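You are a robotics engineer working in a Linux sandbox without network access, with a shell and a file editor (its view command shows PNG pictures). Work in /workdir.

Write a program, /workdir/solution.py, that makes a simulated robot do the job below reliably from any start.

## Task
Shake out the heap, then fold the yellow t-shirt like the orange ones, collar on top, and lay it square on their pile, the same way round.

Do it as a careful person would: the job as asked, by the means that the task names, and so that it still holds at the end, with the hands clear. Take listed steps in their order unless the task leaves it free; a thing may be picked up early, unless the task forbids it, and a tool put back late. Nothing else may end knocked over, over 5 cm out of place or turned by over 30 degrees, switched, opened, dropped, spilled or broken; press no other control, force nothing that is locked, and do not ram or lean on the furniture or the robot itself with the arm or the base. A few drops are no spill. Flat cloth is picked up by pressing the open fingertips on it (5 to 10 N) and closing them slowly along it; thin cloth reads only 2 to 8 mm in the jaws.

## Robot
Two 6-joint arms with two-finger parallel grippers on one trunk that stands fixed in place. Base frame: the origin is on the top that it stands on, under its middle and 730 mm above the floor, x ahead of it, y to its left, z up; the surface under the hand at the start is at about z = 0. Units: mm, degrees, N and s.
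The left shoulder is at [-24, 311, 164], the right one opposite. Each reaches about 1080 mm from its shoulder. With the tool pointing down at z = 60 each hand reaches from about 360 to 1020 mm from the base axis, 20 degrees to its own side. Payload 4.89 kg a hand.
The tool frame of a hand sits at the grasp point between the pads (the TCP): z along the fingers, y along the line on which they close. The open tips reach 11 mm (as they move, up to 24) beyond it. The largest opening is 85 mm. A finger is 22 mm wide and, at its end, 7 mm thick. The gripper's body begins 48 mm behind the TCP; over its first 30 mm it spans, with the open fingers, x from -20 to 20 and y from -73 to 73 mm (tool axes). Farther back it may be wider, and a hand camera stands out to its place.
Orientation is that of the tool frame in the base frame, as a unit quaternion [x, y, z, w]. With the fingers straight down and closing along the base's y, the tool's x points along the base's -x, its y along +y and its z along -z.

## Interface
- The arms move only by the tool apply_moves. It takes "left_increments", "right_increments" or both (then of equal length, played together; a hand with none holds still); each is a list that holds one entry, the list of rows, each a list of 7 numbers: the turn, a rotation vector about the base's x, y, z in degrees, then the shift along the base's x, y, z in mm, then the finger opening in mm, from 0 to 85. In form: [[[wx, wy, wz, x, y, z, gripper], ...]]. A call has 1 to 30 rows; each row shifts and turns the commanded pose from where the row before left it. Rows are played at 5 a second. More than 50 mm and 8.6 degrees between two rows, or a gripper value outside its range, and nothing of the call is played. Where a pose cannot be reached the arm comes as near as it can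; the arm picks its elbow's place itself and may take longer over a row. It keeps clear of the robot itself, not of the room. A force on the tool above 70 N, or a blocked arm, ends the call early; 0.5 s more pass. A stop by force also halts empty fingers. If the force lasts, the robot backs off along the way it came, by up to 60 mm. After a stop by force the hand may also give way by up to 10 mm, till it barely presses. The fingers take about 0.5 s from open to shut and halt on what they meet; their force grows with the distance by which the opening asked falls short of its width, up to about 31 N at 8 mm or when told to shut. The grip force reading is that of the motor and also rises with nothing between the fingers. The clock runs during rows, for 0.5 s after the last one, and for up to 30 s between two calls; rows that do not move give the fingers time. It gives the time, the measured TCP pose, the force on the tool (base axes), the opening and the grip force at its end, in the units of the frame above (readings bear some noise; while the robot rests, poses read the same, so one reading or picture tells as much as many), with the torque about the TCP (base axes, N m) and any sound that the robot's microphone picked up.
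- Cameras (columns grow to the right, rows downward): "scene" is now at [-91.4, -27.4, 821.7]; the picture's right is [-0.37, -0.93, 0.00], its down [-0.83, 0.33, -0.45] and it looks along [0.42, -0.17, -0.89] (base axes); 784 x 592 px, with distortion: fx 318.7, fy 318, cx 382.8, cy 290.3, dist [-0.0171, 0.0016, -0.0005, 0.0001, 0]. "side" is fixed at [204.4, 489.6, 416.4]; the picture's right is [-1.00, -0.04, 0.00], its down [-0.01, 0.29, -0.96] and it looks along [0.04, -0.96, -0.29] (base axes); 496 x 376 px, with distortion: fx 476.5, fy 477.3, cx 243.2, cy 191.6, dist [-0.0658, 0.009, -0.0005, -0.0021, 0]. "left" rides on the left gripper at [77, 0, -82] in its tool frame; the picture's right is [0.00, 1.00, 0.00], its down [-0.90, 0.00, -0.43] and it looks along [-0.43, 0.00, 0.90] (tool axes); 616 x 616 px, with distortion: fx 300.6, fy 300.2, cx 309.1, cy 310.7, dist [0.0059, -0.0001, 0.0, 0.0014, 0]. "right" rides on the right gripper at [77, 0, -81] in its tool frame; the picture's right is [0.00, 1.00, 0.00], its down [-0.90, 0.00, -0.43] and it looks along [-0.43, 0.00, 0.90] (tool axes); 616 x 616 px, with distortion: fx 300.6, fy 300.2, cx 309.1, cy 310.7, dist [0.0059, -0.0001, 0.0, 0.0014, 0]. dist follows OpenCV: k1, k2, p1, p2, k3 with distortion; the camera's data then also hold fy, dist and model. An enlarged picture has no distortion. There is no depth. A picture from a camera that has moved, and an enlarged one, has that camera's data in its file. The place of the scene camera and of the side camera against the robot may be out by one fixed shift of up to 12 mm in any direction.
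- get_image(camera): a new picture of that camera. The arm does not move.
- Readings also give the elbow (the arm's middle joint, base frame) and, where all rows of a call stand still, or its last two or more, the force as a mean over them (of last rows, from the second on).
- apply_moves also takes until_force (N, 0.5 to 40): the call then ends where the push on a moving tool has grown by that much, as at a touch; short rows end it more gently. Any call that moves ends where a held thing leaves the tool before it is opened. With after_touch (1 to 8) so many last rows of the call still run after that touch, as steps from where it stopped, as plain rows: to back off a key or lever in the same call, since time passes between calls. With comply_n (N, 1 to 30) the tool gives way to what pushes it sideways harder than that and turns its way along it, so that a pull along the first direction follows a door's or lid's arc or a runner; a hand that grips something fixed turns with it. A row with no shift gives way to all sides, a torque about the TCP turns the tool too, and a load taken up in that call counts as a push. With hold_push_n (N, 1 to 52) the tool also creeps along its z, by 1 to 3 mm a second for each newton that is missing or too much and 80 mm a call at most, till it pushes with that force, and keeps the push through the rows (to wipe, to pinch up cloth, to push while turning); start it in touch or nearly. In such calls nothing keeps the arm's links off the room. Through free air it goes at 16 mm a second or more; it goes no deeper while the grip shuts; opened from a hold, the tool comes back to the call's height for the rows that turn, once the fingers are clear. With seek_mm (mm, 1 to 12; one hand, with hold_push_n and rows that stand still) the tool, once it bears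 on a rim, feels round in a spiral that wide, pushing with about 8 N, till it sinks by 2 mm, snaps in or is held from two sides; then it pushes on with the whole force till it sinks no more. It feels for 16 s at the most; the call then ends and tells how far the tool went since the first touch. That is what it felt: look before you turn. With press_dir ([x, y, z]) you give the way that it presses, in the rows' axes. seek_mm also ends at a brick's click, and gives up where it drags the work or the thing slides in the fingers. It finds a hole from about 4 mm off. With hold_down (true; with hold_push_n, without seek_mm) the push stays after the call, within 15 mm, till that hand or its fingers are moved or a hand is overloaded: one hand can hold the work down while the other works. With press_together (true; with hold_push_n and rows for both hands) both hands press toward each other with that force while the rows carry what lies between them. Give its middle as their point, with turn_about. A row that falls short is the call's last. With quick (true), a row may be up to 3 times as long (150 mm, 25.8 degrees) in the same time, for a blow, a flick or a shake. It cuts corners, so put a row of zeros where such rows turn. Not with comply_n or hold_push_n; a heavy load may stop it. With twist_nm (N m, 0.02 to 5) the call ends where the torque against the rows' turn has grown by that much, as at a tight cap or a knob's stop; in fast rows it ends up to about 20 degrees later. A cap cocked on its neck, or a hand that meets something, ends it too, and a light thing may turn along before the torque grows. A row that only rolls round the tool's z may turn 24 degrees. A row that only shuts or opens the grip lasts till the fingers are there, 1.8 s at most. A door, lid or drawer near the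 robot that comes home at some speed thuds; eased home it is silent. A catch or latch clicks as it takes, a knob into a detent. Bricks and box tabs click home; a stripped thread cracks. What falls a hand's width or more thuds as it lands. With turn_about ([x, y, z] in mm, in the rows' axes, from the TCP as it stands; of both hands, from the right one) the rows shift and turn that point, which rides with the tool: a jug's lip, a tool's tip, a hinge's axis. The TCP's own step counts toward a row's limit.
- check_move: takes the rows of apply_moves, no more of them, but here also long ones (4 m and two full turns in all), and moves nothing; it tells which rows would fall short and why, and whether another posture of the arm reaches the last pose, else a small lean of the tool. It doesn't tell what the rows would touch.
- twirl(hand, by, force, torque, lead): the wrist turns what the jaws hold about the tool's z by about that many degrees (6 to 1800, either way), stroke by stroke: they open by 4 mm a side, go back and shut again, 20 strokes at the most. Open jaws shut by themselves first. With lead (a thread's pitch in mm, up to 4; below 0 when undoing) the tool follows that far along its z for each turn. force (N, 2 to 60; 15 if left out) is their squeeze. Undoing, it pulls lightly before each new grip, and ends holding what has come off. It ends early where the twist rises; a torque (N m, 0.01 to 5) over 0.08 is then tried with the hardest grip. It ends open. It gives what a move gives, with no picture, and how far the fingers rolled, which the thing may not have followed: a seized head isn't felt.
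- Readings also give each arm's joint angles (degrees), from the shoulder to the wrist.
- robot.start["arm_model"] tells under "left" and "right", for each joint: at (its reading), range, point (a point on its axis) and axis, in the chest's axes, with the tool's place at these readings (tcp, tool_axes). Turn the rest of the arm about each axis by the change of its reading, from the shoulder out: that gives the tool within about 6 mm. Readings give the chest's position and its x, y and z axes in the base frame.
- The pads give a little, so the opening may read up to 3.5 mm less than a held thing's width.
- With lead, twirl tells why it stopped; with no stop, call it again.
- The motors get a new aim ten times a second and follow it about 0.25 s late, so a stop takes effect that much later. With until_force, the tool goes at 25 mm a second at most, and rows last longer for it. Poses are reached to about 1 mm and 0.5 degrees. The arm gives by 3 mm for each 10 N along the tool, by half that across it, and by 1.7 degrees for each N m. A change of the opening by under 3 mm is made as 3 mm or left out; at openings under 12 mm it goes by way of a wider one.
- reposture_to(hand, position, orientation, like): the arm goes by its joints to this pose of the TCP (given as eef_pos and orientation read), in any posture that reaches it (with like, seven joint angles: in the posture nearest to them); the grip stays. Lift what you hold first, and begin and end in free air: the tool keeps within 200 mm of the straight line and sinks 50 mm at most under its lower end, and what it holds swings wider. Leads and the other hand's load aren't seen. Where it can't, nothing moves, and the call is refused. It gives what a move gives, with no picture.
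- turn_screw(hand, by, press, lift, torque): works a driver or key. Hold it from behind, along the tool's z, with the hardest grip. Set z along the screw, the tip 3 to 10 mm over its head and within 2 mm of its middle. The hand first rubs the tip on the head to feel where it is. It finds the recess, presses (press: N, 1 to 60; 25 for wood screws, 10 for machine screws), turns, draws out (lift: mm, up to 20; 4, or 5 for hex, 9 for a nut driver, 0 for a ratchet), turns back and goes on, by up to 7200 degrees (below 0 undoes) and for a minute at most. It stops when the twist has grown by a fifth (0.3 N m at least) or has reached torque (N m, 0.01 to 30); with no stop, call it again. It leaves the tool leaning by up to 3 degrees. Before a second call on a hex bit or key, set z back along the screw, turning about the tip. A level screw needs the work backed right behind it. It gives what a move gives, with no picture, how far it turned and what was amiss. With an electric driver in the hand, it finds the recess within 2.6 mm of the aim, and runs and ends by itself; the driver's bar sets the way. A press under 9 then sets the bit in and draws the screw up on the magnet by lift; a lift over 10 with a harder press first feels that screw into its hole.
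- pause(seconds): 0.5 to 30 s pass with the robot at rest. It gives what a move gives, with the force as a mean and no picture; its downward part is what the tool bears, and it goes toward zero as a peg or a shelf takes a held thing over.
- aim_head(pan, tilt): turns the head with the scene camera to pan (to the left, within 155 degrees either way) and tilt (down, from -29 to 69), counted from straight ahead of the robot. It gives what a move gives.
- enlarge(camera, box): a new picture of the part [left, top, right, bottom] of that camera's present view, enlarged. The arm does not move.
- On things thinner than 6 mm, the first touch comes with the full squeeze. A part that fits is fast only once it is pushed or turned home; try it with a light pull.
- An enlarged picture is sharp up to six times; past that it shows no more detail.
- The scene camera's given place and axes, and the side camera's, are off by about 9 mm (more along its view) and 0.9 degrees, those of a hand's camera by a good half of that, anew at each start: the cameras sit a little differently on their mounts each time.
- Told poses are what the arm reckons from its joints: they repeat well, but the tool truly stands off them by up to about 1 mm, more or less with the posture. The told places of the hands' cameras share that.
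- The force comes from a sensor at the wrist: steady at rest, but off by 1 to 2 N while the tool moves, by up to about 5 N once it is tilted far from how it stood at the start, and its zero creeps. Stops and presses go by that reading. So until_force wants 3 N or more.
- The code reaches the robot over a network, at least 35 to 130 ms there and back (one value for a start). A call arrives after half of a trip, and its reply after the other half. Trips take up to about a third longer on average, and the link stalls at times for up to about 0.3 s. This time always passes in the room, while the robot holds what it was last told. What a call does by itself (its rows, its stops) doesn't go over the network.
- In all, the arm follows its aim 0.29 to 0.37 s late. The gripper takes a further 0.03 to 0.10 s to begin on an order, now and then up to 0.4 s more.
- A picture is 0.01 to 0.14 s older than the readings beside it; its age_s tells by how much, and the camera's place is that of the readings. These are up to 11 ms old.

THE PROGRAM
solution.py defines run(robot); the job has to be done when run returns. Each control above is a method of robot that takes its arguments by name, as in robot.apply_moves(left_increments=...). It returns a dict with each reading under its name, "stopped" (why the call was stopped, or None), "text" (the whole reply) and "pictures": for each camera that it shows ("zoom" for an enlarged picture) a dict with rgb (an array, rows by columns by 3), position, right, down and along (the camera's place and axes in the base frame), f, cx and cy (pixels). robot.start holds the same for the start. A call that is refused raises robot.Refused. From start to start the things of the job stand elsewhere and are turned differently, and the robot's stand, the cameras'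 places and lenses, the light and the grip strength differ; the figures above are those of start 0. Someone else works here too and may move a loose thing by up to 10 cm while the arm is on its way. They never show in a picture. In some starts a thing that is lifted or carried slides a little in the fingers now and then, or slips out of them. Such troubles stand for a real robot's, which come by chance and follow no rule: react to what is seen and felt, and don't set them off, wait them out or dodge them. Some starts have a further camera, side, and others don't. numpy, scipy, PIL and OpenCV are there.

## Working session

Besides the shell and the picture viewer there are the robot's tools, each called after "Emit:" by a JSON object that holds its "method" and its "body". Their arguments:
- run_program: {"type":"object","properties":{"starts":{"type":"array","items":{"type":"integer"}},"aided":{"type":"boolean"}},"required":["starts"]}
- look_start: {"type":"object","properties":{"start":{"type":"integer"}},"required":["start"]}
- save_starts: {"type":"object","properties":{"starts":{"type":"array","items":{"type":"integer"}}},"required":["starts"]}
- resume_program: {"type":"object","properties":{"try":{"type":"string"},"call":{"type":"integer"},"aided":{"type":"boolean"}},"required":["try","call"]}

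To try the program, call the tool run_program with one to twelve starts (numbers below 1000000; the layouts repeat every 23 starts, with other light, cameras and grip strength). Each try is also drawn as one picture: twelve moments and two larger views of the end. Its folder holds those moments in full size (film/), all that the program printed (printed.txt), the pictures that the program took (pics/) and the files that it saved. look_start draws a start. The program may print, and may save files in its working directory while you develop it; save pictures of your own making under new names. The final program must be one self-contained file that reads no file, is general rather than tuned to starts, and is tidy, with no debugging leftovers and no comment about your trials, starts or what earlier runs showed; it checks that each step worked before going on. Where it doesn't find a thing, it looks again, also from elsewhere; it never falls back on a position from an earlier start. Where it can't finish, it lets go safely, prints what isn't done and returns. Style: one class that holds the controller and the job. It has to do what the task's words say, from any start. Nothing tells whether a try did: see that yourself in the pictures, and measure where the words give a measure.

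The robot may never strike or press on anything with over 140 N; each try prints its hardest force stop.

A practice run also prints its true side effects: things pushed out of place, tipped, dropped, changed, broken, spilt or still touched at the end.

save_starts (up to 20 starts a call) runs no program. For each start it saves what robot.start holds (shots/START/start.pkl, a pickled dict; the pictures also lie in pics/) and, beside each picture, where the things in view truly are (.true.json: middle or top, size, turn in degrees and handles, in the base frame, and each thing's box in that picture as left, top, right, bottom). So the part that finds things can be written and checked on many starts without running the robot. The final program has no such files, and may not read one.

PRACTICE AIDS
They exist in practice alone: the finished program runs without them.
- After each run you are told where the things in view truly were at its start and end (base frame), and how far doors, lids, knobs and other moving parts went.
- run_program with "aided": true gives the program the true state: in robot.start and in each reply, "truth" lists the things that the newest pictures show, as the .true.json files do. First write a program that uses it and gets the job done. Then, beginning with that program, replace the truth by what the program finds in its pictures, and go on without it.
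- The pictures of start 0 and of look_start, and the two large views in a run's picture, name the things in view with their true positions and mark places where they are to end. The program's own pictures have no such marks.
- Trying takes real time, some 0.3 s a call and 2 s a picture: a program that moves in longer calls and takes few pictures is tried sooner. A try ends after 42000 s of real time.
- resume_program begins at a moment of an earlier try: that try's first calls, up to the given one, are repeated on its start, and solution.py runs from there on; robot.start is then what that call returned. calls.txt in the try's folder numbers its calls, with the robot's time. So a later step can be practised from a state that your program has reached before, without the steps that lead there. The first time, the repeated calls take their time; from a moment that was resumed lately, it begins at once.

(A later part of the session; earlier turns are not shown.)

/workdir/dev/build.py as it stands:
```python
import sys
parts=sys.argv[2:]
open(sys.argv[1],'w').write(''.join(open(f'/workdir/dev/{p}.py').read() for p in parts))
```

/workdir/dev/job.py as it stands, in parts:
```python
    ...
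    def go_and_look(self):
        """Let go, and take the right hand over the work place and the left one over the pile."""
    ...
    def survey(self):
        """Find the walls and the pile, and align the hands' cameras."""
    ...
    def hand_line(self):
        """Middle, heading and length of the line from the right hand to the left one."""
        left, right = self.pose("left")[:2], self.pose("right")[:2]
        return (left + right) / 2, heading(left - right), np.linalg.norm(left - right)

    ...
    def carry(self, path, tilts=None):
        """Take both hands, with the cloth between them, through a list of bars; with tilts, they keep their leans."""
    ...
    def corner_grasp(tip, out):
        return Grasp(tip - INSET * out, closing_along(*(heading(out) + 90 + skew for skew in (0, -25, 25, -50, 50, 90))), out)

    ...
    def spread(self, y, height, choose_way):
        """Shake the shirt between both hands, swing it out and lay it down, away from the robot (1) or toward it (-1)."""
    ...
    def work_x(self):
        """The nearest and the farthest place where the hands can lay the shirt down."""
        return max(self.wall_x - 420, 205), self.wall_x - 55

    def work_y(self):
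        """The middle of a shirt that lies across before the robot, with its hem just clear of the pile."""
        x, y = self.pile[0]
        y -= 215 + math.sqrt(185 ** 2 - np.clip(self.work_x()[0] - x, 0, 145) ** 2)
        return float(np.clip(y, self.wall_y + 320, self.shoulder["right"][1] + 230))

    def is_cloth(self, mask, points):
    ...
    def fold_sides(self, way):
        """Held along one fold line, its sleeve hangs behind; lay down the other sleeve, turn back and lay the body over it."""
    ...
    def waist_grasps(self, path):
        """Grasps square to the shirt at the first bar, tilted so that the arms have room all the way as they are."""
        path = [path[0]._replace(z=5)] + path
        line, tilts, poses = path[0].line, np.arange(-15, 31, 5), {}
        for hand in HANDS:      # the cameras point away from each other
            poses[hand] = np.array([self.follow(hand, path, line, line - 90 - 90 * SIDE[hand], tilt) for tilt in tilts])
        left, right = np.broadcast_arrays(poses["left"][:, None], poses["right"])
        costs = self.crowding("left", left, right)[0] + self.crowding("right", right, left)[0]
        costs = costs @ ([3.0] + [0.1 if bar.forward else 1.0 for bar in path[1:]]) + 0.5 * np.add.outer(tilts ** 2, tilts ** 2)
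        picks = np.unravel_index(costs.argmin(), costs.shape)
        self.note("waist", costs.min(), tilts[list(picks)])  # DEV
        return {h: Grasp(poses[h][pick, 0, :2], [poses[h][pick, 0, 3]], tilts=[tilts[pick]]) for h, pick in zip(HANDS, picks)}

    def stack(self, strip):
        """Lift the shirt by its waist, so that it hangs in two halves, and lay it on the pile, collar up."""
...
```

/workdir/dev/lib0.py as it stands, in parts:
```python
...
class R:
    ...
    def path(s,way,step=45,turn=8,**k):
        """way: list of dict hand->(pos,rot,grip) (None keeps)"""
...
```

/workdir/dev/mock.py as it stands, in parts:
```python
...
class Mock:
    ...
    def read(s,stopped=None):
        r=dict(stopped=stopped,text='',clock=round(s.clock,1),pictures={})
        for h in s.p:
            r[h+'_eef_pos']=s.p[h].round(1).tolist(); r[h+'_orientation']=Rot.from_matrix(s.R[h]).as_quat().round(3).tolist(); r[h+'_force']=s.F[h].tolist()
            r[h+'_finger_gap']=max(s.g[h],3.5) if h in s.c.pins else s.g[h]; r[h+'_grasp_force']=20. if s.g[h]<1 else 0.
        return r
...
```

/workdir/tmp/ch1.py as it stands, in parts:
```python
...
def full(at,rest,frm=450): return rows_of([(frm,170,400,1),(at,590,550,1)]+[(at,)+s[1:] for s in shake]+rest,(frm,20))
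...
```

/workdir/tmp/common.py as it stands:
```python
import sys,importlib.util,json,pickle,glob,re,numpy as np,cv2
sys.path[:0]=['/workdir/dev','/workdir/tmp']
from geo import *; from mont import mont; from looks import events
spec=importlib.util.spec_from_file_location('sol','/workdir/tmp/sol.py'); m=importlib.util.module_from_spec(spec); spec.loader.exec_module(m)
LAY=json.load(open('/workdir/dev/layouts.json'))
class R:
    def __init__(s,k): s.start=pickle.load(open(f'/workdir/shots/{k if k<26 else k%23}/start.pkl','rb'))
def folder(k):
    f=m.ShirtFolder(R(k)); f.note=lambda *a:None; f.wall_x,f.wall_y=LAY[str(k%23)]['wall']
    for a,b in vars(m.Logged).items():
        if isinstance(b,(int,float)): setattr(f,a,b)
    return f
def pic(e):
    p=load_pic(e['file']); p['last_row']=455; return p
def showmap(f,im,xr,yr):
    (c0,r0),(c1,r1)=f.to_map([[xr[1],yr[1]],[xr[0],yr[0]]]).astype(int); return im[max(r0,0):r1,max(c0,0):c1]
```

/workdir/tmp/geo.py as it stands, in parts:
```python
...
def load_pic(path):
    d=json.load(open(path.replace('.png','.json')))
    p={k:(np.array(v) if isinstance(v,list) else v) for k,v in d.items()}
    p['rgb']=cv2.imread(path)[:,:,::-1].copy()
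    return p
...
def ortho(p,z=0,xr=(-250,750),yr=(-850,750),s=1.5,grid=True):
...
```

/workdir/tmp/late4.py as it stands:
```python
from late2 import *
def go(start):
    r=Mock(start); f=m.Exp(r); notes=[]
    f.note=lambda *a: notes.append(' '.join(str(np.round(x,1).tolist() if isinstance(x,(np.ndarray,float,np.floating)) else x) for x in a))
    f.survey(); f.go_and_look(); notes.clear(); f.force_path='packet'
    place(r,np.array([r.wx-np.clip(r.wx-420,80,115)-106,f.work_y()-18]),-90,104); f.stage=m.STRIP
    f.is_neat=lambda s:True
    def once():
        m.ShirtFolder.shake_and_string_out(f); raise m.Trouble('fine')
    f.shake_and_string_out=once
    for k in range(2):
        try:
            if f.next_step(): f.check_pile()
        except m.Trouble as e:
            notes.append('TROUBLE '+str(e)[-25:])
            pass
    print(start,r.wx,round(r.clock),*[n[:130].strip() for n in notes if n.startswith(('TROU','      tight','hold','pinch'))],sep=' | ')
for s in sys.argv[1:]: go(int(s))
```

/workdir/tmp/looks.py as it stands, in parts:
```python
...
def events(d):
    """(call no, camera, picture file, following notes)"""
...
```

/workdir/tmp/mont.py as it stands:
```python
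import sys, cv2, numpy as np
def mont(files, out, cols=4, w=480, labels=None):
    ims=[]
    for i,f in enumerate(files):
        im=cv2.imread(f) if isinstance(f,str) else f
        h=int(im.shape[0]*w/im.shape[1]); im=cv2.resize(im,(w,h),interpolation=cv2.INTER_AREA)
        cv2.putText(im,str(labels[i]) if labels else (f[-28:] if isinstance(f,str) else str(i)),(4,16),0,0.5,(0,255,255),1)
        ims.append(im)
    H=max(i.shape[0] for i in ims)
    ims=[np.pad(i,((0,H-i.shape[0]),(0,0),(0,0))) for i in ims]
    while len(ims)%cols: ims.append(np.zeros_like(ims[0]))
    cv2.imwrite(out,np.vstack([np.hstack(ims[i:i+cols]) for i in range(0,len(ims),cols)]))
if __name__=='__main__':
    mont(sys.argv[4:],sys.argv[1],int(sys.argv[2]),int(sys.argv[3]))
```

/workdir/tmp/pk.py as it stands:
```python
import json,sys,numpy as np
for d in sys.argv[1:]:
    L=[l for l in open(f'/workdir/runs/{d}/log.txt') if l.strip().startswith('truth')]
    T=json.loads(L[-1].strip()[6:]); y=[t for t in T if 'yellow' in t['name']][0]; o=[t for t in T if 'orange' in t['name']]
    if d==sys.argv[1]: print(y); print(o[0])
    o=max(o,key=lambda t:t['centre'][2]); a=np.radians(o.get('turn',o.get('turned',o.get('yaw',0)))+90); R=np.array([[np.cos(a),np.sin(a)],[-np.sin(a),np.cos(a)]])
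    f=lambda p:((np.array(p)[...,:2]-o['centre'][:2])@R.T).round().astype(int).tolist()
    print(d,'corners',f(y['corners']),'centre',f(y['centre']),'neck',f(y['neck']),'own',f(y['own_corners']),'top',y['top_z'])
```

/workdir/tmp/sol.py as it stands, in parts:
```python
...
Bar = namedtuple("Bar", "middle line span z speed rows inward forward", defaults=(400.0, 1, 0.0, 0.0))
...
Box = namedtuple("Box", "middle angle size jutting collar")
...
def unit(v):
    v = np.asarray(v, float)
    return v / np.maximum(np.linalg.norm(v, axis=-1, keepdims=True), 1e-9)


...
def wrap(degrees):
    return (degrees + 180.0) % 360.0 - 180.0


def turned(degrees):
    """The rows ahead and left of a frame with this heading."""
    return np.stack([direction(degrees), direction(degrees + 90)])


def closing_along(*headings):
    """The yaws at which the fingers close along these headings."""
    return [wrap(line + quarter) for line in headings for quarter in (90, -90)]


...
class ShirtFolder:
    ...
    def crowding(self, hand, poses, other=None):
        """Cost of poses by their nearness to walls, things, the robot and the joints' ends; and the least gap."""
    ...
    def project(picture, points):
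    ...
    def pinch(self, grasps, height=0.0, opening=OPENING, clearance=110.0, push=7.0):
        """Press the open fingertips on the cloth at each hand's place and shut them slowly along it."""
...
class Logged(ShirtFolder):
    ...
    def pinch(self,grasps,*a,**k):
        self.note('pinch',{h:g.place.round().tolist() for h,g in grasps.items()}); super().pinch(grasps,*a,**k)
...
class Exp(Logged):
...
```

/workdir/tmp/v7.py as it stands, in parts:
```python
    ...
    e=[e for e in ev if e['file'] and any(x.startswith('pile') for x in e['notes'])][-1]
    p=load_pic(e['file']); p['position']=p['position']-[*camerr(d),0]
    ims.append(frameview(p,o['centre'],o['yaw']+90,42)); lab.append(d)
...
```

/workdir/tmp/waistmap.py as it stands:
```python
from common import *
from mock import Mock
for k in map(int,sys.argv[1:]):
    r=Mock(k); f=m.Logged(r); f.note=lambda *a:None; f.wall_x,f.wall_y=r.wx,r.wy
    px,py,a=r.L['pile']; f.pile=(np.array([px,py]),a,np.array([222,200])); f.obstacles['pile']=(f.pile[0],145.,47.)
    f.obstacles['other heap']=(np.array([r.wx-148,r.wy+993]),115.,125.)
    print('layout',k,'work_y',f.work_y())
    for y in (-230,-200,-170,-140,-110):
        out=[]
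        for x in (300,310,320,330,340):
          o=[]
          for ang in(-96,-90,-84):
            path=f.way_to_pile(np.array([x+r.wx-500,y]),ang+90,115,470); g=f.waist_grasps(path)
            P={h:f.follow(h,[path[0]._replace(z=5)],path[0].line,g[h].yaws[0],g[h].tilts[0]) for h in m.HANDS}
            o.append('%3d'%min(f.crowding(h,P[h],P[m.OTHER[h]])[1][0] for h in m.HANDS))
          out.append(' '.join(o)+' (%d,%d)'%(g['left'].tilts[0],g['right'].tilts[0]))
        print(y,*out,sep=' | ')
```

```bash
cd /workdir/tmp; cat > wy.py <<'E'
from late2 import *
def go(start,wy):
    r=Mock(start); f=m.Exp(r); notes=[]; f.note=lambda *a:None
    f.survey(); f.go_and_look(); w0=f.work_y(); f.work_y=lambda:wy; gaps=[]
    def cg(hand,g,rows): gaps.append((round(float(g.min())),hand[0]))
    f.check_gaps=cg; f.check_hold=lambda *a:None; r.sim=lambda T,a=None:None
    out=[]
    def stage(name):
        out.append(f"{name} {min(gaps)}"); gaps.clear()
    G=m.Grasp; near,far=f.work_x()
    def hang(middle,height):
        start,line,span=f.hand_line(); turn=m.wrap(90-line)
        f.carry([m.Bar(start+p*(middle-start),line+p*turn,span-15,100+np.sqrt(p)*(height-100),500) for p in np.linspace(0,1,2+int(abs(turn)/30))]); return span
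    f.hang=hang
    for way in(1,-1):
        f.go_and_look(); gaps.clear()
        f.pinch({'left':f.corner_grasp(np.array([far-60,wy+190]),m.unit([1,1])),'right':f.corner_grasp(np.array([far-60,wy-210]),m.unit([0.3,-1]))}); gaps.clear()
        f.spread(wy,560,lambda:way); stage(f'spread{way}')
        f.go_and_look(); stage('look')
    for way in(1,-1):
        x=near+(185 if way>0 else 40)
        cl=m.closing_along(0,-10,10,-20,20)
        f.go_and_look(); gaps.clear(); f.pinch({'left':G(np.array([x,wy+190]),cl),'right':G(np.array([x,wy-225]),cl)}); stage('pinch')
        f.fold_sides(way); stage(f'fold{way}')
    f.go_and_look(); gaps.clear(); f.search=lambda *a:None
    f.stack(m.Box(np.array([r.wx-np.clip(r.wx-420,80,115)-112,wy-18]),-89.,np.array([470,195]),0,0)); stage('stack')
    print(start,r.wx,'sh',f.shoulder['right'][1].round(),f.shoulder['left'][1].round(),'w0',round(w0),'wy',wy,*out,sep=' | ')
for s in sys.argv[1:]:
    for wy in(-220,-190,-160,-135,-110): go(int(s),wy)
E
(python3 wy.py 1 4 > a.txt & python3 wy.py 11 13 > b.txt; wait); cat a.txt b.txt
```

```text
1 | 500.0 | sh | -420.0 | 420.0 | w0 | -190 | wy | -220 | spread1 (20, 'r') | look (20, 'r') | spread-1 (21, 'r') | look (37, 'r') | pinch (44, 'l') | fold1 (34, 'r') | pinch (41, 'r') | fold-1 (35, 'l') | stack (-12, 'r')
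1 | 500.0 | sh | -420.0 | 420.0 | w0 | -190 | wy | -190 | spread1 (21, 'r') | look (21, 'r') | spread-1 (21, 'r') | look (28, 'r') | pinch (44, 'l') | fold1 (31, 'r') | pinch (34, 'r') | fold-1 (29, 'r') | stack (7, 'r')
1 | 500.0 | sh | -420.0 | 420.0 | w0 | -190 | wy | -160 | spread1 (21, 'r') | look (21, 'r') | spread-1 (21, 'r') | look (26, 'r') | pinch (44, 'l') | fold1 (36, 'r') | pinch (34, 'r') | fold-1 (35, 'l') | stack (-4, 'r')
1 | 500.0 | sh | -420.0 | 420.0 | w0 | -190 | wy | -135 | spread1 (21, 'r') | look (21, 'r') | spread-1 (21, 'r') | look (29, 'r') | pinch (44, 'l') | fold1 (31, 'r') | pinch (32, 'r') | fold-1 (35, 'l') | stack (5, 'r')
1 | 500.0 | sh | -420.0 | 420.0 | w0 | -190 | wy | -110 | spread1 (21, 'r') | look (21, 'r') | spread-1 (21, 'r') | look (28, 'r') | pinch (44, 'l') | fold1 (36, 'r') | pinch (40, 'l') | fold-1 (35, 'l') | stack (19, 'r')
4 | 500.0 | sh | -420.0 | 420.0 | w0 | -190 | wy | -220 | spread1 (20, 'r') | look (20, 'r') | spread-1 (21, 'r') | look (37, 'r') | pinch (48, 'l') | fold1 (36, 'r') | pinch (41, 'r') | fold-1 (36, 'l') | stack (-12, 'r')
4 | 500.0 | sh | -420.0 | 420.0 | w0 | -190 | wy | -190 | spread1 (21, 'r') | look (21, 'r') | spread-1 (21, 'r') | look (32, 'r') | pinch (48, 'l') | fold1 (33, 'r') | pinch (34, 'r') | fold-1 (31, 'r') | stack (7, 'r')
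4 | 500.0 | sh | -420.0 | 420.0 | w0 | -190 | wy | -160 | spread1 (21, 'r') | look (21, 'r') | spread-1 (21, 'r') | look (26, 'r') | pinch (48, 'l') | fold1 (32, 'r') | pinch (34, 'r') | fold-1 (36, 'l') | stack (-5, 'r')
4 | 500.0 | sh | -420.0 | 420.0 | w0 | -190 | wy | -135 | spread1 (21, 'r') | look (21, 'r') | spread-1 (21, 'r') | look (33, 'r') | pinch (48, 'l') | fold1 (33, 'r') | pinch (42, 'r') | fold-1 (36, 'l') | stack (4, 'r')
4 | 500.0 | sh | -420.0 | 420.0 | w0 | -190 | wy | -110 | spread1 (21, 'r') | look (21, 'r') | spread-1 (21, 'r') | look (28, 'r') | pinch (48, 'l') | fold1 (38, 'r') | pinch (34, 'l') | fold-1 (36, 'l') | stack (23, 'r')
11 | 600.0 | sh | -420.0 | 420.0 | w0 | -190 | wy | -220 | spread1 (29, 'r') | look (31, 'l') | spread-1 (21, 'r') | look (29, 'r') | pinch (69, 'r') | fold1 (35, 'r') | pinch (41, 'r') | fold-1 (31, 'r') | stack (8, 'r')
11 | 600.0 | sh | -420.0 | 420.0 | w0 | -190 | wy | -190 | spread1 (31, 'l') | look (31, 'l') | spread-1 (21, 'r') | look (32, 'r') | pinch (68, 'r') | fold1 (59, 'r') | pinch (34, 'r') | fold-1 (32, 'r') | stack (7, 'r')
11 | 600.0 | sh | -420.0 | 420.0 | w0 | -190 | wy | -160 | spread1 (31, 'l') | look (31, 'l') | spread-1 (21, 'r') | look (26, 'r') | pinch (70, 'r') | fold1 (42, 'r') | pinch (34, 'r') | fold-1 (37, 'r') | stack (13, 'r')
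11 | 600.0 | sh | -420.0 | 420.0 | w0 | -190 | wy | -135 | spread1 (31, 'l') | look (31, 'l') | spread-1 (21, 'r') | look (28, 'l') | pinch (73, 'r') | fold1 (51, 'r') | pinch (32, 'l') | fold-1 (32, 'l') | stack (24, 'l')
11 | 600.0 | sh | -420.0 | 420.0 | w0 | -190 | wy | -110 | spread1 (31, 'l') | look (31, 'l') | spread-1 (21, 'r') | look (25, 'l') | pinch (63, 'l') | fold1 (39, 'l') | pinch (19, 'l') | fold-1 (19, 'l') | stack (25, 'r')
13 | 600.0 | sh | -420.0 | 420.0 | w0 | -190 | wy | -220 | spread1 (29, 'r') | look (31, 'l') | spread-1 (21, 'r') | look (28, 'r') | pinch (35, 'r') | fold1 (35, 'r') | pinch (41, 'r') | fold-1 (31, 'r') | stack (8, 'r')
13 | 600.0 | sh | -420.0 | 420.0 | w0 | -190 | wy | -190 | spread1 (31, 'l') | look (31, 'l') | spread-1 (21, 'r') | look (28, 'r') | pinch (52, 'r') | fold1 (52, 'r') | pinch (34, 'r') | fold-1 (32, 'r') | stack (7, 'r')
13 | 600.0 | sh | -420.0 | 420.0 | w0 | -190 | wy | -160 | spread1 (31, 'l') | look (31, 'l') | spread-1 (21, 'r') | look (26, 'r') | pinch (68, 'r') | fold1 (42, 'r') | pinch (34, 'r') | fold-1 (37, 'r') | stack (13, 'r')
13 | 600.0 | sh | -420.0 | 420.0 | w0 | -190 | wy | -135 | spread1 (31, 'l') | look (31, 'l') | spread-1 (21, 'r') | look (30, 'r') | pinch (73, 'r') | fold1 (51, 'r') | pinch (30, 'l') | fold-1 (30, 'l') | stack (21, 'r')
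13 | 600.0 | sh | -420.0 | 420.0 | w0 | -190 | wy | -110 | spread1 (31, 'l') | look (31, 'l') | spread-1 (21, 'r') | look (23, 'l') | pinch (76, 'l') | fold1 (59, 'r') | pinch (29, 'r') | fold-1 (-14, 'r') | stack (23, 'r')
```

```bash
cd /workdir; python3 - <<'E'
s=open('dev/job.py').read()
old='''        y -= 215 + math.sqrt(185 ** 2 - np.clip(self.work_x()[0] - x, 0, 145) ** 2)
        return float(np.clip(y, self.wall_y + 320, self.shoulder["right"][1] + 230))
'''
new='''        return max(y - 215 - math.sqrt(185 ** 2 - np.clip(self.work_x()[0] - x, 0, 145) ** 2), self.wall_y + 320)
'''
assert s.count(old)==1; s=s.replace(old,new)
old='''        costs = self.crowding("left", left, right)[0] + self.crowding("right", right, left)[0]
        costs = costs @ ([3.0] + [0.1 if bar.forward else 1.0 for bar in path[1:]]) + 0.5 * np.add.outer(tilts ** 2, tilts ** 2)
'''
new='''        costs, gaps = np.stack([self.crowding("left", left, right), self.crowding("right", right, left)], 1)
        costs = costs.sum(0) @ ([3.0] + [0.1 if bar.forward else 1.0 for bar in path[1:]])
        costs += 0.5 * np.add.outer(tilts ** 2, tilts ** 2) + 1e5 * (gaps[..., 0].min(0) < -2)
'''
assert s.count(old)==1; s=s.replace(old,new)
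open('dev/job.py','w').write(s)
E
python3 dev/build.py tmp/sol.py head ctl survey match job log ids e12; cd tmp
(python3 late4.py 1 4 24 27 11 18 13 > a.txt & python3 waistmap.py 1 > b.txt; python3 late4.py 6 8 20 21 >> b.txt; wait); cat a.txt b.txt
```

```text
1 | 500.0 | 50 | pinch {'left': [368.0, -141.0], 'right': [256.0, -141.0]} | TROUBLE ot lie square on the pile | pinch {'right': [104.0, 170.0]} | TROUBLE fine
4 | 500.0 | 49 | pinch {'left': [368.0, -151.0], 'right': [256.0, -151.0]} | TROUBLE ot lie square on the pile | pinch {'right': [160.0, 172.0]} | TROUBLE fine
24 | 500.0 | 50 | pinch {'left': [368.0, -141.0], 'right': [256.0, -141.0]} | TROUBLE ot lie square on the pile | pinch {'right': [154.0, 182.0]} | TROUBLE fine
27 | 500.0 | 49 | pinch {'left': [368.0, -150.0], 'right': [256.0, -150.0]} | TROUBLE ot lie square on the pile | pinch {'right': [152.0, 164.0]} | TROUBLE fine
11 | 600.0 | 49 | pinch {'left': [434.0, -196.0], 'right': [322.0, -196.0]} | TROUBLE ot lie square on the pile | pinch {'right': [188.0, 164.0]} | TROUBLE fine
18 | 600.0 | 49 | pinch {'left': [434.0, -199.0], 'right': [322.0, -199.0]} | TROUBLE ot lie square on the pile | pinch {'right': [164.0, 162.0]} | TROUBLE fine
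13 | 600.0 | 49 | pinch {'left': [434.0, -199.0], 'right': [322.0, -199.0]} | TROUBLE ot lie square on the pile | pinch {'right': [194.0, 168.0]} | TROUBLE fine
layout 1 work_y -120.93386622447825
-230 |   4   6   6 (0,0) |   0   5  12 (0,0) |  -1   0  12 (0,0) |   4   6   1 (-5,5) |   0   6   8 (-5,5)
-200 |   1   8   4 (-5,5) |   2   7   9 (-5,5) |   1   2  12 (-5,5) |   1   7   0 (-10,10) |   6   8   5 (-10,10)
-170 |   4   2   7 (-10,10) |   7   6  12 (-10,10) |   2  10  -1 (-10,15) |   5   0   3 (-10,15) |   9   5   9 (-10,15)
-140 |  22   8   2 (-15,20) |  24  11   6 (-15,20) |  26  14  10 (-15,20) |  27  17  14 (-15,20) |  26  21  18 (-15,20)
-110 |  28  27  21 (-15,25) |  27  26  24 (-15,25) |  25  37  27 (-15,25) |  24  36  30 (-15,25) |  22  31  32 (-15,25)
6 | 650.0 | 48 | pinch {'left': [484.0, -197.0], 'right': [372.0, -197.0]} | TROUBLE ot lie square on the pile | pinch {'right': [236.0, 160.0]} | TROUBLE fine
8 | 650.0 | 49 | pinch {'left': [484.0, -203.0], 'right': [372.0, -203.0]} | TROUBLE ot lie square on the pile | pinch {'right': [284.0, 178.0]} | TROUBLE fine
20 | 650.0 | 49 | pinch {'left': [484.0, -211.0], 'right': [372.0, -211.0]} | TROUBLE ot lie square on the pile | pinch {'right': [264.0, 170.0]} | TROUBLE fine
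21 | 600.0 | 49 | pinch {'left': [434.0, -199.0], 'right': [322.0, -199.0]} | TROUBLE ot lie square on the pile | pinch {'right': [202.0, 188.0]} | TROUBLE fine
```

```bash
cd /workdir; sed -i "s/^FORCE=.*/FORCE={28:'strip',32:'strip',31:'packet',33:'packet',41:'packet'}/" dev/e12.py; python3 dev/build.py solution.py head ctl survey match job log ids e12; python3 -m py_compile solution.py && for f in head ctl survey match job; do cp dev/$f.py dev/${f}_020.py; done
```

```text
(no output)
```

Emit:
{"method": "run_program", "body": {"starts": [27,28,31,32,33,35,38,40,41,43,46,48], "aided": true}}

```text
start 27: the program ran to its end; ended at 420 s after 191 calls; force stops 0; side effects: none; picture: runs/021_start27/film.png
truly, at the start (base frame, mm): yellow t-shirt middle [113.0, -169.0, 35.0], its own corners (two of the hem, then the upper outer ends) [[109.0, -250.0, 2.0], [90.0, -174.0, 1.0], [211.0, -152.0, 1.0], [40.0, -230.0, 3.0]], the middle of its top edge [166.0, -78.0, 2.0], 17% lying open
truly, at the end (base frame, mm): yellow t-shirt middle [63.0, 194.0, 60.0], its own corners (two of the hem, then the upper outer ends) [[180.0, 235.0, 55.0], [160.0, 111.0, 56.0], [138.0, 202.0, 53.0], [93.0, 145.0, 61.0]], the middle of its top edge [179.0, 187.0, 53.0], 27% lying open; folded orange t-shirt middle [71.0, 197.0, 37.0], turned -92.0 degrees; folded orange t-shirt middle [69.0, 187.0, 16.0], turned -94.0 degrees
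truly, parts that move: pedal bin lid turns from 0 (shut) to 94 (open) degrees: -0 at the start, -0 to -0 on the way, -0 at the end
end 419.6

start 28: the program ran to its end; ended at 209 s after 87 calls; force stops 0; side effects: none; picture: runs/021_start28/film.png
truly, at the start (base frame, mm): yellow t-shirt middle [283.0, -137.0, 35.0], its own corners (two of the hem, then the upper outer ends) [[288.0, -56.0, 2.0], [306.0, -132.0, 1.0], [185.0, -153.0, 1.0], [356.0, -76.0, 3.0]], the middle of its top edge [230.0, -228.0, 2.0], 17% lying open
truly, at the end (base frame, mm): yellow t-shirt middle [236.0, 141.0, 59.0], its own corners (two of the hem, then the upper outer ends) [[338.0, 222.0, 59.0], [357.0, 103.0, 55.0], [265.0, 197.0, 61.0], [305.0, 117.0, 54.0]], the middle of its top edge [355.0, 152.0, 52.0], 27% lying open; folded orange t-shirt middle [241.0, 142.0, 37.0], turned -82.0 degrees; folded orange t-shirt middle [243.0, 139.0, 16.0], turned -85.0 degrees
end 209.0

start 31: the program ran to its end; ended at 392 s after 162 calls; force stops 0; side effects: none; picture: runs/021_start31/film.png
truly, at the start (base frame, mm): yellow t-shirt middle [263.0, -119.0, 35.0], its own corners (two of the hem, then the upper outer ends) [[259.0, -200.0, 2.0], [240.0, -124.0, 1.0], [361.0, -102.0, 1.0], [190.0, -180.0, 3.0]], the middle of its top edge [316.0, -28.0, 2.0], 17% lying open
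truly, at the end (base frame, mm): yellow t-shirt middle [223.0, 216.0, 58.0], its own corners (two of the hem, then the upper outer ends) [[323.0, 265.0, 58.0], [347.0, 124.0, 52.0], [269.0, 227.0, 60.0], [305.0, 243.0, 56.0]], the middle of its top edge [340.0, 191.0, 52.0], 30% lying open; folded orange t-shirt middle [227.0, 216.0, 37.0], turned -94.0 degrees; folded orange t-shirt middle [224.0, 204.0, 16.0], turned -97.0 degrees
FAIL 391.2 Enough()

start 32: the program ran to its end; ended at 238 s after 107 calls; force stops 0; side effects: none; picture: runs/021_start32/film.png
truly, at the start (base frame, mm): yellow t-shirt middle [283.0, -137.0, 35.0], its own corners (two of the hem, then the upper outer ends) [[288.0, -56.0, 2.0], [306.0, -132.0, 1.0], [185.0, -153.0, 1.0], [356.0, -76.0, 3.0]], the middle of its top edge [230.0, -228.0, 2.0], 17% lying open
truly, at the end (base frame, mm): yellow t-shirt middle [229.0, 204.0, 60.0], its own corners (two of the hem, then the upper outer ends) [[329.0, 279.0, 58.0], [361.0, 172.0, 60.0], [272.0, 259.0, 61.0], [275.0, 206.0, 53.0]], the middle of its top edge [341.0, 231.0, 53.0], 27% lying open; folded orange t-shirt middle [226.0, 205.0, 37.0], turned -75.0 degrees; folded orange t-shirt middle [229.0, 204.0, 16.0], turned -78.0 degrees
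end 237.9

start 33: the program ran to its end; ended at 266 s after 105 calls; force stops 0; side effects: none; picture: runs/021_start33/film.png
truly, at the start (base frame, mm): yellow t-shirt middle [283.0, -137.0, 35.0], its own corners (two of the hem, then the upper outer ends) [[288.0, -56.0, 2.0], [306.0, -132.0, 1.0], [185.0, -153.0, 1.0], [356.0, -76.0, 3.0]], the middle of its top edge [230.0, -228.0, 2.0], 17% lying open; folded orange t-shirt middle [244.0, 128.0, 37.0], turned -90.0 degrees; folded orange t-shirt middle [242.0, 119.0, 16.0], turned -93.0 degrees; laundry board middle [243.0, 121.0, 3.0], turned -91.0 degrees; blue shorts middle [502.0, 333.0, 33.0], its own corners (two of the hem, then the upper outer ends) [[554.0, 324.0, 1.0], [549.0, 441.0, 1.0], [441.0, 456.0, 3.0], [414.0, 306.0, 3.0]], the middle of its top edge [485.0, 411.0, 1.0], 18% lying open
truly, at the end (base frame, mm): yellow t-shirt middle [242.0, 131.0, 62.0], its own corners (two of the hem, then the upper outer ends) [[356.0, 172.0, 55.0], [356.0, 97.0, 60.0], [284.0, 188.0, 68.0], [300.0, 100.0, 59.0]], the middle of its top edge [361.0, 126.0, 54.0], 26% lying open; folded orange t-shirt middle [244.0, 128.0, 37.0], turned -90.0 degrees; folded orange t-shirt middle [242.0, 119.0, 16.0], turned -93.0 degrees
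end 265.5

start 35: the program ran to its end; ended at 162 s after 74 calls; force stops 0; side effects: none; picture: runs/021_start35/film.png
truly, at the start (base frame, mm): yellow t-shirt middle [283.0, -137.0, 35.0], its own corners (two of the hem, then the upper outer ends) [[288.0, -56.0, 2.0], [306.0, -132.0, 1.0], [185.0, -153.0, 1.0], [356.0, -76.0, 3.0]], the middle of its top edge [230.0, -228.0, 2.0], 17% lying open; folded orange t-shirt middle [237.0, 152.0, 37.0], turned -88.0 degrees; folded orange t-shirt middle [235.0, 144.0, 16.0], turned -91.0 degrees; laundry board middle [236.0, 145.0, 3.0], turned -89.0 degrees
truly, at the end (base frame, mm): yellow t-shirt middle [234.0, 157.0, 61.0], its own corners (two of the hem, then the upper outer ends) [[348.0, 214.0, 58.0], [349.0, 89.0, 62.0], [274.0, 177.0, 75.0], [288.0, 134.0, 53.0]], the middle of its top edge [350.0, 167.0, 52.0], 27% lying open; folded orange t-shirt middle [237.0, 152.0, 37.0], turned -88.0 degrees; folded orange t-shirt middle [235.0, 144.0, 16.0], turned -91.0 degrees
end 162.3

start 38: the program ran to its end; ended at 248 s after 102 calls; force stops 0; side effects: none; picture: runs/021_start38/film.png
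truly, at the start (base frame, mm): yellow t-shirt middle [283.0, -137.0, 35.0], its own corners (two of the hem, then the upper outer ends) [[288.0, -56.0, 2.0], [306.0, -132.0, 1.0], [185.0, -153.0, 1.0], [356.0, -76.0, 3.0]], the middle of its top edge [230.0, -228.0, 2.0], 17% lying open
truly, at the end (base frame, mm): yellow t-shirt middle [214.0, 191.0, 60.0], its own corners (two of the hem, then the upper outer ends) [[314.0, 260.0, 58.0], [318.0, 140.0, 60.0], [265.0, 216.0, 73.0], [274.0, 245.0, 65.0]], the middle of its top edge [333.0, 198.0, 50.0], 28% lying open; folded orange t-shirt middle [216.0, 193.0, 37.0], turned -87.0 degrees; folded orange t-shirt middle [216.0, 187.0, 16.0], turned -90.0 degrees
end 247.8

start 40: the program ran to its end; ended at 208 s after 86 calls; force stops 0; side effects: none; picture: runs/021_start40/film.png
truly, at the start (base frame, mm): yellow t-shirt middle [263.0, -119.0, 35.0], its own corners (two of the hem, then the upper outer ends) [[259.0, -200.0, 2.0], [240.0, -124.0, 1.0], [361.0, -102.0, 1.0], [190.0, -180.0, 3.0]], the middle of its top edge [316.0, -28.0, 2.0], 17% lying open; folded orange t-shirt middle [236.0, 183.0, 37.0], turned -96.0 degrees; folded orange t-shirt middle [233.0, 170.0, 16.0], turned -99.0 degrees; laundry board middle [234.0, 177.0, 3.0], turned -97.0 degrees
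truly, at the end (base frame, mm): yellow t-shirt middle [232.0, 185.0, 60.0], its own corners (two of the hem, then the upper outer ends) [[348.0, 271.0, 55.0], [339.0, 126.0, 57.0], [296.0, 172.0, 58.0], [286.0, 139.0, 66.0]], the middle of its top edge [348.0, 168.0, 53.0], 28% lying open; folded orange t-shirt middle [236.0, 183.0, 37.0], turned -96.0 degrees; folded orange t-shirt middle [233.0, 170.0, 16.0], turned -99.0 degrees
end 208.1

start 41: the program ran to its end; ended at 356 s after 145 calls; force stops 0; side effects: none; picture: runs/021_start41/film.png
truly, at the start (base frame, mm): yellow t-shirt middle [213.0, -169.0, 35.0], its own corners (two of the hem, then the upper outer ends) [[209.0, -250.0, 2.0], [190.0, -174.0, 1.0], [311.0, -152.0, 1.0], [140.0, -230.0, 3.0]], the middle of its top edge [266.0, -78.0, 2.0], 17% lying open
truly, at the end (base frame, mm): yellow t-shirt middle [126.0, 205.0, 60.0], its own corners (two of the hem, then the upper outer ends) [[259.0, 284.0, 61.0], [232.0, 145.0, 57.0], [180.0, 205.0, 53.0], [172.0, 184.0, 66.0]], the middle of its top edge [244.0, 187.0, 52.0], 28% lying open; folded orange t-shirt middle [132.0, 210.0, 37.0], turned -94.0 degrees; folded orange t-shirt middle [129.0, 198.0, 16.0], turned -97.0 degrees
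end 356.0

start 43: the program ran to its end; ended at 165 s after 74 calls; force stops 0; side effects: none; picture: runs/021_start43/film.png
truly, at the start (base frame, mm): yellow t-shirt middle [263.0, -119.0, 35.0], its own corners (two of the hem, then the upper outer ends) [[259.0, -200.0, 2.0], [240.0, -124.0, 1.0], [361.0, -102.0, 1.0], [190.0, -180.0, 3.0]], the middle of its top edge [316.0, -28.0, 2.0], 17% lying open; folded orange t-shirt middle [218.0, 207.0, 37.0], turned -86.0 degrees; folded orange t-shirt middle [219.0, 201.0, 16.0], turned -89.0 degrees; laundry board middle [217.0, 200.0, 3.0], turned -87.0 degrees
truly, at the end (base frame, mm): yellow t-shirt middle [216.0, 205.0, 59.0], its own corners (two of the hem, then the upper outer ends) [[327.0, 283.0, 57.0], [329.0, 199.0, 56.0], [247.0, 249.0, 59.0], [258.0, 147.0, 67.0]], the middle of its top edge [340.0, 205.0, 54.0], 27% lying open; folded orange t-shirt middle [218.0, 207.0, 37.0], turned -86.0 degrees; folded orange t-shirt middle [219.0, 201.0, 16.0], turned -89.0 degrees
end 165.2

start 46: the program ran to its end; ended at 179 s after 74 calls; force stops 0; side effects: none; picture: runs/021_start46/film.png
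truly, at the start (base frame, mm): yellow t-shirt middle [283.0, -137.0, 35.0], its own corners (two of the hem, then the upper outer ends) [[288.0, -56.0, 2.0], [306.0, -132.0, 1.0], [185.0, -153.0, 1.0], [356.0, -76.0, 3.0]], the middle of its top edge [230.0, -228.0, 2.0], 17% lying open
truly, at the end (base frame, mm): yellow t-shirt middle [236.0, 125.0, 60.0], its own corners (two of the hem, then the upper outer ends) [[352.0, 161.0, 55.0], [359.0, 67.0, 58.0], [274.0, 187.0, 70.0], [278.0, 86.0, 55.0]], the middle of its top edge [357.0, 129.0, 54.0], 26% lying open; folded orange t-shirt middle [248.0, 127.0, 37.0], turned -88.0 degrees; folded orange t-shirt middle [246.0, 119.0, 16.0], turned -90.0 degrees
end 178.7

start 48: the program ran to its end; ended at 141 s after 69 calls; force stops 0; side effects: none; picture: runs/021_start48/film.png
truly, at the start (base frame, mm): yellow t-shirt middle [263.0, -119.0, 35.0], its own corners (two of the hem, then the upper outer ends) [[259.0, -200.0, 2.0], [240.0, -124.0, 1.0], [361.0, -102.0, 1.0], [190.0, -180.0, 3.0]], the middle of its top edge [316.0, -28.0, 1.0], 17% lying open; folded orange t-shirt middle [274.0, 109.0, 37.0], turned -88.0 degrees; blue shorts middle [502.0, 333.0, 33.0], its own corners (two of the hem, then the upper outer ends) [[554.0, 324.0, 1.0], [549.0, 441.0, 1.0], [441.0, 456.0, 3.0], [414.0, 306.0, 3.0]], the middle of its top edge [485.0, 411.0, 1.0], 18% lying open; folded orange t-shirt middle [272.0, 102.0, 16.0], turned -90.0 degrees; laundry board middle [273.0, 103.0, 3.0], turned -89.0 degrees
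truly, at the end (base frame, mm): yellow t-shirt middle [268.0, 104.0, 60.0], its own corners (two of the hem, then the upper outer ends) [[374.0, 164.0, 62.0], [386.0, 67.0, 59.0], [315.0, 114.0, 58.0], [308.0, 101.0, 75.0]], the middle of its top edge [386.0, 100.0, 55.0], 28% lying open; folded orange t-shirt middle [274.0, 109.0, 37.0], turned -88.0 degrees; folded orange t-shirt middle [272.0, 102.0, 16.0], turned -90.0 degrees
end 140.8
```

```bash
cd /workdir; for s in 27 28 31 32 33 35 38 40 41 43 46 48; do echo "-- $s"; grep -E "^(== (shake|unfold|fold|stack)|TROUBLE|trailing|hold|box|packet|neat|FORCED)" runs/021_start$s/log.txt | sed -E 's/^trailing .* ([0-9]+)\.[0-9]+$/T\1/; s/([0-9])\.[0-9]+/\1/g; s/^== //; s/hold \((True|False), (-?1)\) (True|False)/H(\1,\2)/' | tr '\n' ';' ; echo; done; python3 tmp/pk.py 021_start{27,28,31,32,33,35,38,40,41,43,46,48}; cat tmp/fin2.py
```

```text
-- 27
shake_out 16;T323;T535;H(False,-1);shake_out 94;T496;T471;T489;shake_out 170;T521;H(False,-1);H(False,-1);H(True,-1);fold_sides 259;box [307, -143] -91 [471, 185] [9, 8] -4;neat True;stack 271;packet [[-1, 9], [10, 6]] 0;box [68, 204] -5 [226, 205] [19, 12] 8;TROUBLE the shirt on the pile is not folded neatly;shake_out 292;T465;T501;H(False,1);H(True,1);fold_sides 388;box [301, -146] -87 [469, 181] [11, 7] -0;neat True;stack 400;packet [[-3, 16], [4, 5]] 0;box [66, 200] -9 [225, 205] [10, 10] -8;
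-- 28
shake_out 16;T291;T498;H(False,1);H(True,1);fold_sides 121;box [421, -255] -88 [471, 190] [15, 7] -24;neat False;FORCED refold;unfold 133;H(True,-1);fold_sides 170;box [430, -271] -92 [470, 189] [11, 5] 2;neat True;stack 182;packet [[-3, -3], [12, 3]] 0;box [239, 141] 7 [228, 197] [14, 7] -15;
-- 31
shake_out 15;T387;T465;T541;H(False,1);H(True,1);fold_sides 141;box [417, -199] -87 [481, 195] [10, 5] 1;neat True;stack 153;packet [[-0, 9], [2, 7]] 0;box [222, 209] -2 [230, 209] [12, 13] 9;TROUBLE FORCED redo;shake_out 180;T473;T529;H(False,1);shake_out 274;T511;H(False,-1);H(True,1);fold_sides 351;box [422, -190] -88 [475, 199] [15, 9] 5;neat True;stack 364;packet [[-4, 13], [11, 26]] 0;box [226, 211] -1 [231, 225] [16, 18] 26;TROUBLE the shirt does not lie square on the pile;
-- 32
shake_out 16;T351;T505;H(False,1);H(False,1);H(False,1);H(True,-1);fold_sides 157;box [435, -202] -93 [459, 198] [13, 4] 12;neat True;FORCED refold;unfold 169;H(True,-1);fold_sides 204;box [434, -198] -93 [466, 190] [13, 6] -1;neat True;stack 216;packet [[-11, 5], [19, 1]] 0;box [233, 206] 14 [237, 205] [17, 11] 1;
-- 33
shake_out 15;T457;T462;T443;T465;shake_out 115;T522;H(False,-1);H(False,-1);H(True,-1);fold_sides 225;box [416, -278] -91 [475, 183] [10, 3] 3;neat True;stack 237;packet [[-6, -12], [10, 4]] 0;box [246, 129] 0 [231, 195] [10, 7] 5;
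-- 35
shake_out 13;T293;T479;T485;H(False,-1);H(True,-1);fold_sides 129;box [418, -256] -91 [469, 193] [9, 4] -6;neat True;stack 141;packet [[-4, -10], [11, 9]] 0;box [235, 155] 3 [232, 207] [16, 6] -1;
-- 38
shake_out 14;T457;T453;T490;shake_out 91;T428;T472;T525;H(False,-1);H(True,-1);fold_sides 209;box [429, -209] -92 [471, 205] [13, 2] -1;neat True;stack 221;packet [[-4, 12], [16, -1]] 0;box [215, 184] 1 [234, 216] [16, 6] -6;
-- 40
shake_out 16;T453;T411;T404;T423;T502;H(False,1);H(True,1);fold_sides 175;box [419, -221] -87 [472, 192] [14, 6] 0;neat True;stack 187;packet [[-5, -6], [13, 17]] 0;box [233, 187] -2 [231, 213] [16, 7] 12;
-- 41
shake_out 15;T378;T481;T499;H(False,1);H(True,1);fold_sides 132;box [369, -177] -88 [474, 188] [11, 10] -3;neat True;stack 144;packet [[-6, 0], [6, 16]] 0;box [136, 214] -3 [231, 212] [13, 11] 8;TROUBLE FORCED redo;shake_out 170;T476;T470;T468;T489;H(False,-1);H(True,1);fold_sides 317;box [368, -184] -87 [471, 193] [10, 5] -2;neat True;stack 328;packet [[-4, 17], [5, 6]] 0;box [132, 205] -6 [231, 215] [11, 14] 5;
-- 43
shake_out 14;T377;T471;T533;H(False,1);H(True,1);fold_sides 127;box [412, -212] -88 [472, 185] [12, 4] -7;neat True;stack 138;packet [[-8, -2], [15, 8]] 0;box [224, 203] 4 [233, 200] [12, 13] 16;
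-- 46
shake_out 15;T461;T483;T517;H(False,-1);H(True,-1);fold_sides 143;box [431, -274] -92 [481, 186] [10, 4] 5;neat True;stack 155;packet [[-0, 0], [3, -7]] 0;box [242, 124] 1 [232, 193] [12, 9] -1;
-- 48
shake_out 14;T382;T494;H(False,-1);H(True,1);fold_sides 107;box [428, -303] -87 [479, 197] [11, 5] 2;neat True;stack 119;packet [[-3, 10], [9, 0]] 0;box [271, 104] 2 [235, 207] [14, 11] 6;
{'name': 'yellow t-shirt', 'centre': [63.0, 194.0, 60.0], 'corners': [[-49.0, 126.0, 63.0], [146.0, 65.0, 66.0], [181.0, 283.0, 61.0], [-33.0, 304.0, 79.0]], 'top_z': 86.0, 'own_corners': [[180.0, 235.0, 55.0], [160.0, 111.0, 56.0], [138.0, 202.0, 53.0], [93.0, 145.0, 61.0]], 'lies_open': 0.27, 'neck': [179.0, 187.0, 53.0]}
{'name': 'folded orange t-shirt', 'centre': [71.0, 197.0, 37.0], 'size': [215.0, 244.0, 21.0], 'yaw': -92.0, 'tilt': 0, 'foot_top_z': [27.0, 47.0]}
021_start27 corners [[-117, -75], [80, -129], [107, 90], [-108, 103]] centre [-8, -3] neck [108, -6] own [[108, 42], [92, -83], [67, 7], [24, -51]] top 86.0
021_start28 corners [[-114, 89], [-115, -90], [107, -107], [107, 97]] centre [-5, 0] neck [114, -6] own [[107, 66], [109, -55], [31, 51], [60, -34]] top 86.0
021_start31 corners [[-113, -93], [119, -107], [92, 123], [-113, 97]] centre [-4, 0] neck [114, -17] own [[92, 56], [126, -83], [41, 14], [76, 32]] top 84.0
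021_start32 corners [[-105, 93], [-106, -93], [108, -114], [111, 105]] centre [3, -2] neck [118, -5] own [[119, 45], [122, -67], [58, 40], [48, -12]] top 83.0
021_start33 corners [[-112, 92], [-111, -87], [106, -100], [105, 105]] centre [-2, 3] neck [117, -2] own [[112, 44], [112, -31], [40, 60], [56, -28]] top 85.0
021_start35 corners [[-115, 94], [-106, -98], [107, -95], [102, 121]] centre [-3, 5] neck [113, 11] own [[113, 58], [110, -67], [38, 24], [50, -20]] top 87.0
021_start38 corners [[-109, 92], [-114, -110], [93, -121], [95, 101]] centre [-2, -2] neck [117, -1] own [[101, 62], [99, -58], [50, 20], [61, 49]] top 90.0
021_start40 corners [[-110, -100], [109, -103], [84, 132], [-114, 89]] centre [-4, 2] neck [113, -3] own [[102, 99], [108, -46], [61, -5], [54, -39]] top 83.0
021_start41 corners [[-112, -97], [90, -124], [112, 113], [-105, 89]] centre [-6, -5] neck [113, -15] own [[122, 83], [104, -58], [48, -2], [42, -23]] top 92.0
021_start43 corners [[-106, 87], [-112, -91], [106, -110], [107, 116]] centre [-2, -2] neck [122, -11] own [[114, 68], [110, -16], [32, 40], [36, -63]] top 87.0
021_start46 corners [[-122, 82], [-121, -83], [101, -115], [103, 101]] centre [-12, -2] neck [109, -2] own [[105, 30], [109, -64], [28, 59], [29, -42]] top 82.0
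021_start48 corners [[-111, 91], [-119, -90], [108, -109], [105, 105]] centre [-6, -5] neck [112, -13] own [[102, 51], [110, -46], [41, 4], [34, -9]] top 81.0
from common import *
ims=[];lab=[]
for d in sys.argv[1:]:
    ev=events('/workdir/runs/'+d)
    for e in ev:
        n=' '.join(e['notes'])
        if e['file'] and re.search(r'(^| )box \[',n):
            b=[x for x in e['notes'] if x.startswith('box')][0]; px,py=eval(b[4:b.index(']')+1])
            ims.append(ortho(load_pic(e['file']),9,(px-200,px+200),(py-290,py+290),1.0)); lab.append(d+' strip')
        if e['file'] and 'packet' in n:
            pl=[x for x in open('/workdir/runs/'+d+'/log.txt') if x.startswith('pile')][-1]; px,py=eval(pl[5:pl.index(']')+1])
            ims+=[ortho(load_pic(e['file']),60,(px-170,px+170),(py-190,py+190),0.7)]; lab+=[d]
mont(ims,'/workdir/tmp/m1.png',4,490,lab)
```

```bash
cd /workdir/tmp; cat v7.py; cat > fin3.py <<'E'
"""each strip that was stacked, and its packet in the true pile frame (true pile rectangle, +15 and +25 mm)"""
from common import *
mode=sys.argv[1]; ims=[];lab=[]
for d in sys.argv[2:]:
    log=open('/workdir/runs/'+d+'/log.txt').read().split('\n')
    for e in events('/workdir/runs/'+d):
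        n=' '.join(e['notes'])
        if not e['file'] or e['cam'] not in m.HANDS: continue
        p=load_pic(e['file']); cam=[x for x in log if x.startswith('camera '+e['cam'])]
        if cam: p['position']=p['position']-[*eval(cam[0].split(' ',2)[2]),0]
        if mode=='strip' and 'neat' in n and 'packet' not in n:
            b=[x for x in e['notes'] if x.startswith('box')][0]; px,py=eval(b[4:b.index(']')+1])
            ims.append(ortho(p,9,(px-150,px+150),(py-280,py+280),1.0)); lab.append(d+' '+[x for x in e['notes'] if x.startswith('neat')][0])
        if mode=='packet' and 'packet' in n:
            T=[x for x in e['notes'] if x.strip().startswith('truth')]
            if T:
                o=max([t for t in json.loads(T[0].strip()[6:]) if 'orange' in t['name']],key=lambda t:t['centre'][2]); c,a=np.array(o['centre'][:2]),o['yaw']+90
            else:
                pl=[x for x in log if x.startswith('pile')][-1]; c=np.array(eval(pl[5:pl.index(']')+1])); a=float(pl[pl.index(']')+1:].split()[0])
            S=0.7; u,v=np.meshgrid(np.arange(165,-165,-S),np.arange(165,-165,-S),indexing='ij')
            P=np.dstack([c+np.stack([u,v],-1)@m.turned(a),np.full(u.shape,60.)])
            x,y=m.ShirtFolder.project(p,P); im=cv2.remap(p['rgb'],x,y,cv2.INTER_CUBIC)[:,:,::-1].copy()
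            q=lambda u,v:(int((165-v)/S),int((165-u)/S))
            for g,col in((0,(255,255,0)),(25,(0,0,255))): cv2.rectangle(im,q(122+g,107.5+g),q(-122-g,-107.5-g),col,1)
            cv2.line(im,q(160,0),q(130,0),(255,255,0),1)
            ims.append(im); lab.append(d)
mont(ims,'/workdir/tmp/m1.png',4,480,lab)
E
python3 fin3.py packet 021_start{27,28,31,32,33,35,38,40,41,43,46,48}
```

```text
from common import *
def frameview(p,c,ang,z,half=165,s=0.7):
    a=np.radians(ang); A=np.array([np.cos(a),np.sin(a)]); B=np.array([-np.sin(a),np.cos(a)])
    t=np.arange(half,-half,-s); V,U=np.meshgrid(t,t)
    P=np.concatenate([np.array(c[:2])+U[...,None]*A+V[...,None]*B,np.full(U.shape+(1,),z)],-1)
    uv=project(p,P).astype(np.float32); im=cv2.remap(p['rgb'][:,:,::-1],uv[...,0],uv[...,1],cv2.INTER_CUBIC)
    f=lambda u,v:(int((half-v)/s),int((half-u)/s))
    cv2.rectangle(im,f(122,107.5),f(-122,-107.5),(255,0,255),1); cv2.line(im,f(160,0),f(-160,0),(255,0,255),1)
    return im
def camerr(d):
    cam=[x for x in open('/workdir/runs/'+d+'/log.txt') if x.startswith('camera left')]
    return np.array(eval(cam[0][12:])) if cam else np.zeros(2)
def top(d):
    L=[l for l in open(f'/workdir/runs/{d}/log.txt') if l.strip().startswith('truth') and 'orange' in l]
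    T=json.loads(L[-1].strip()[6:]); return max([t for t in T if 'orange' in t['name']],key=lambda t:t['centre'][2])
if __name__=='__main__':
  ims=[];lab=[]
  for d in sys.argv[1:]:
    ev=events('/workdir/runs/'+d); o=top(d)
    e=[e for e in ev if e['file'] and any(x.startswith('pile') for x in e['notes'])][-1]
    p=load_pic(e['file']); p['position']=p['position']-[*camerr(d),0]
    ims.append(frameview(p,o['centre'],o['yaw']+90,42)); lab.append(d)
    pl=[x for x in e['notes'] if x.startswith('pile')][0]; print(d,pl,o['centre'],o['yaw']+90)
  mont(ims,'/workdir/tmp/m1.png',4,470,lab)
```

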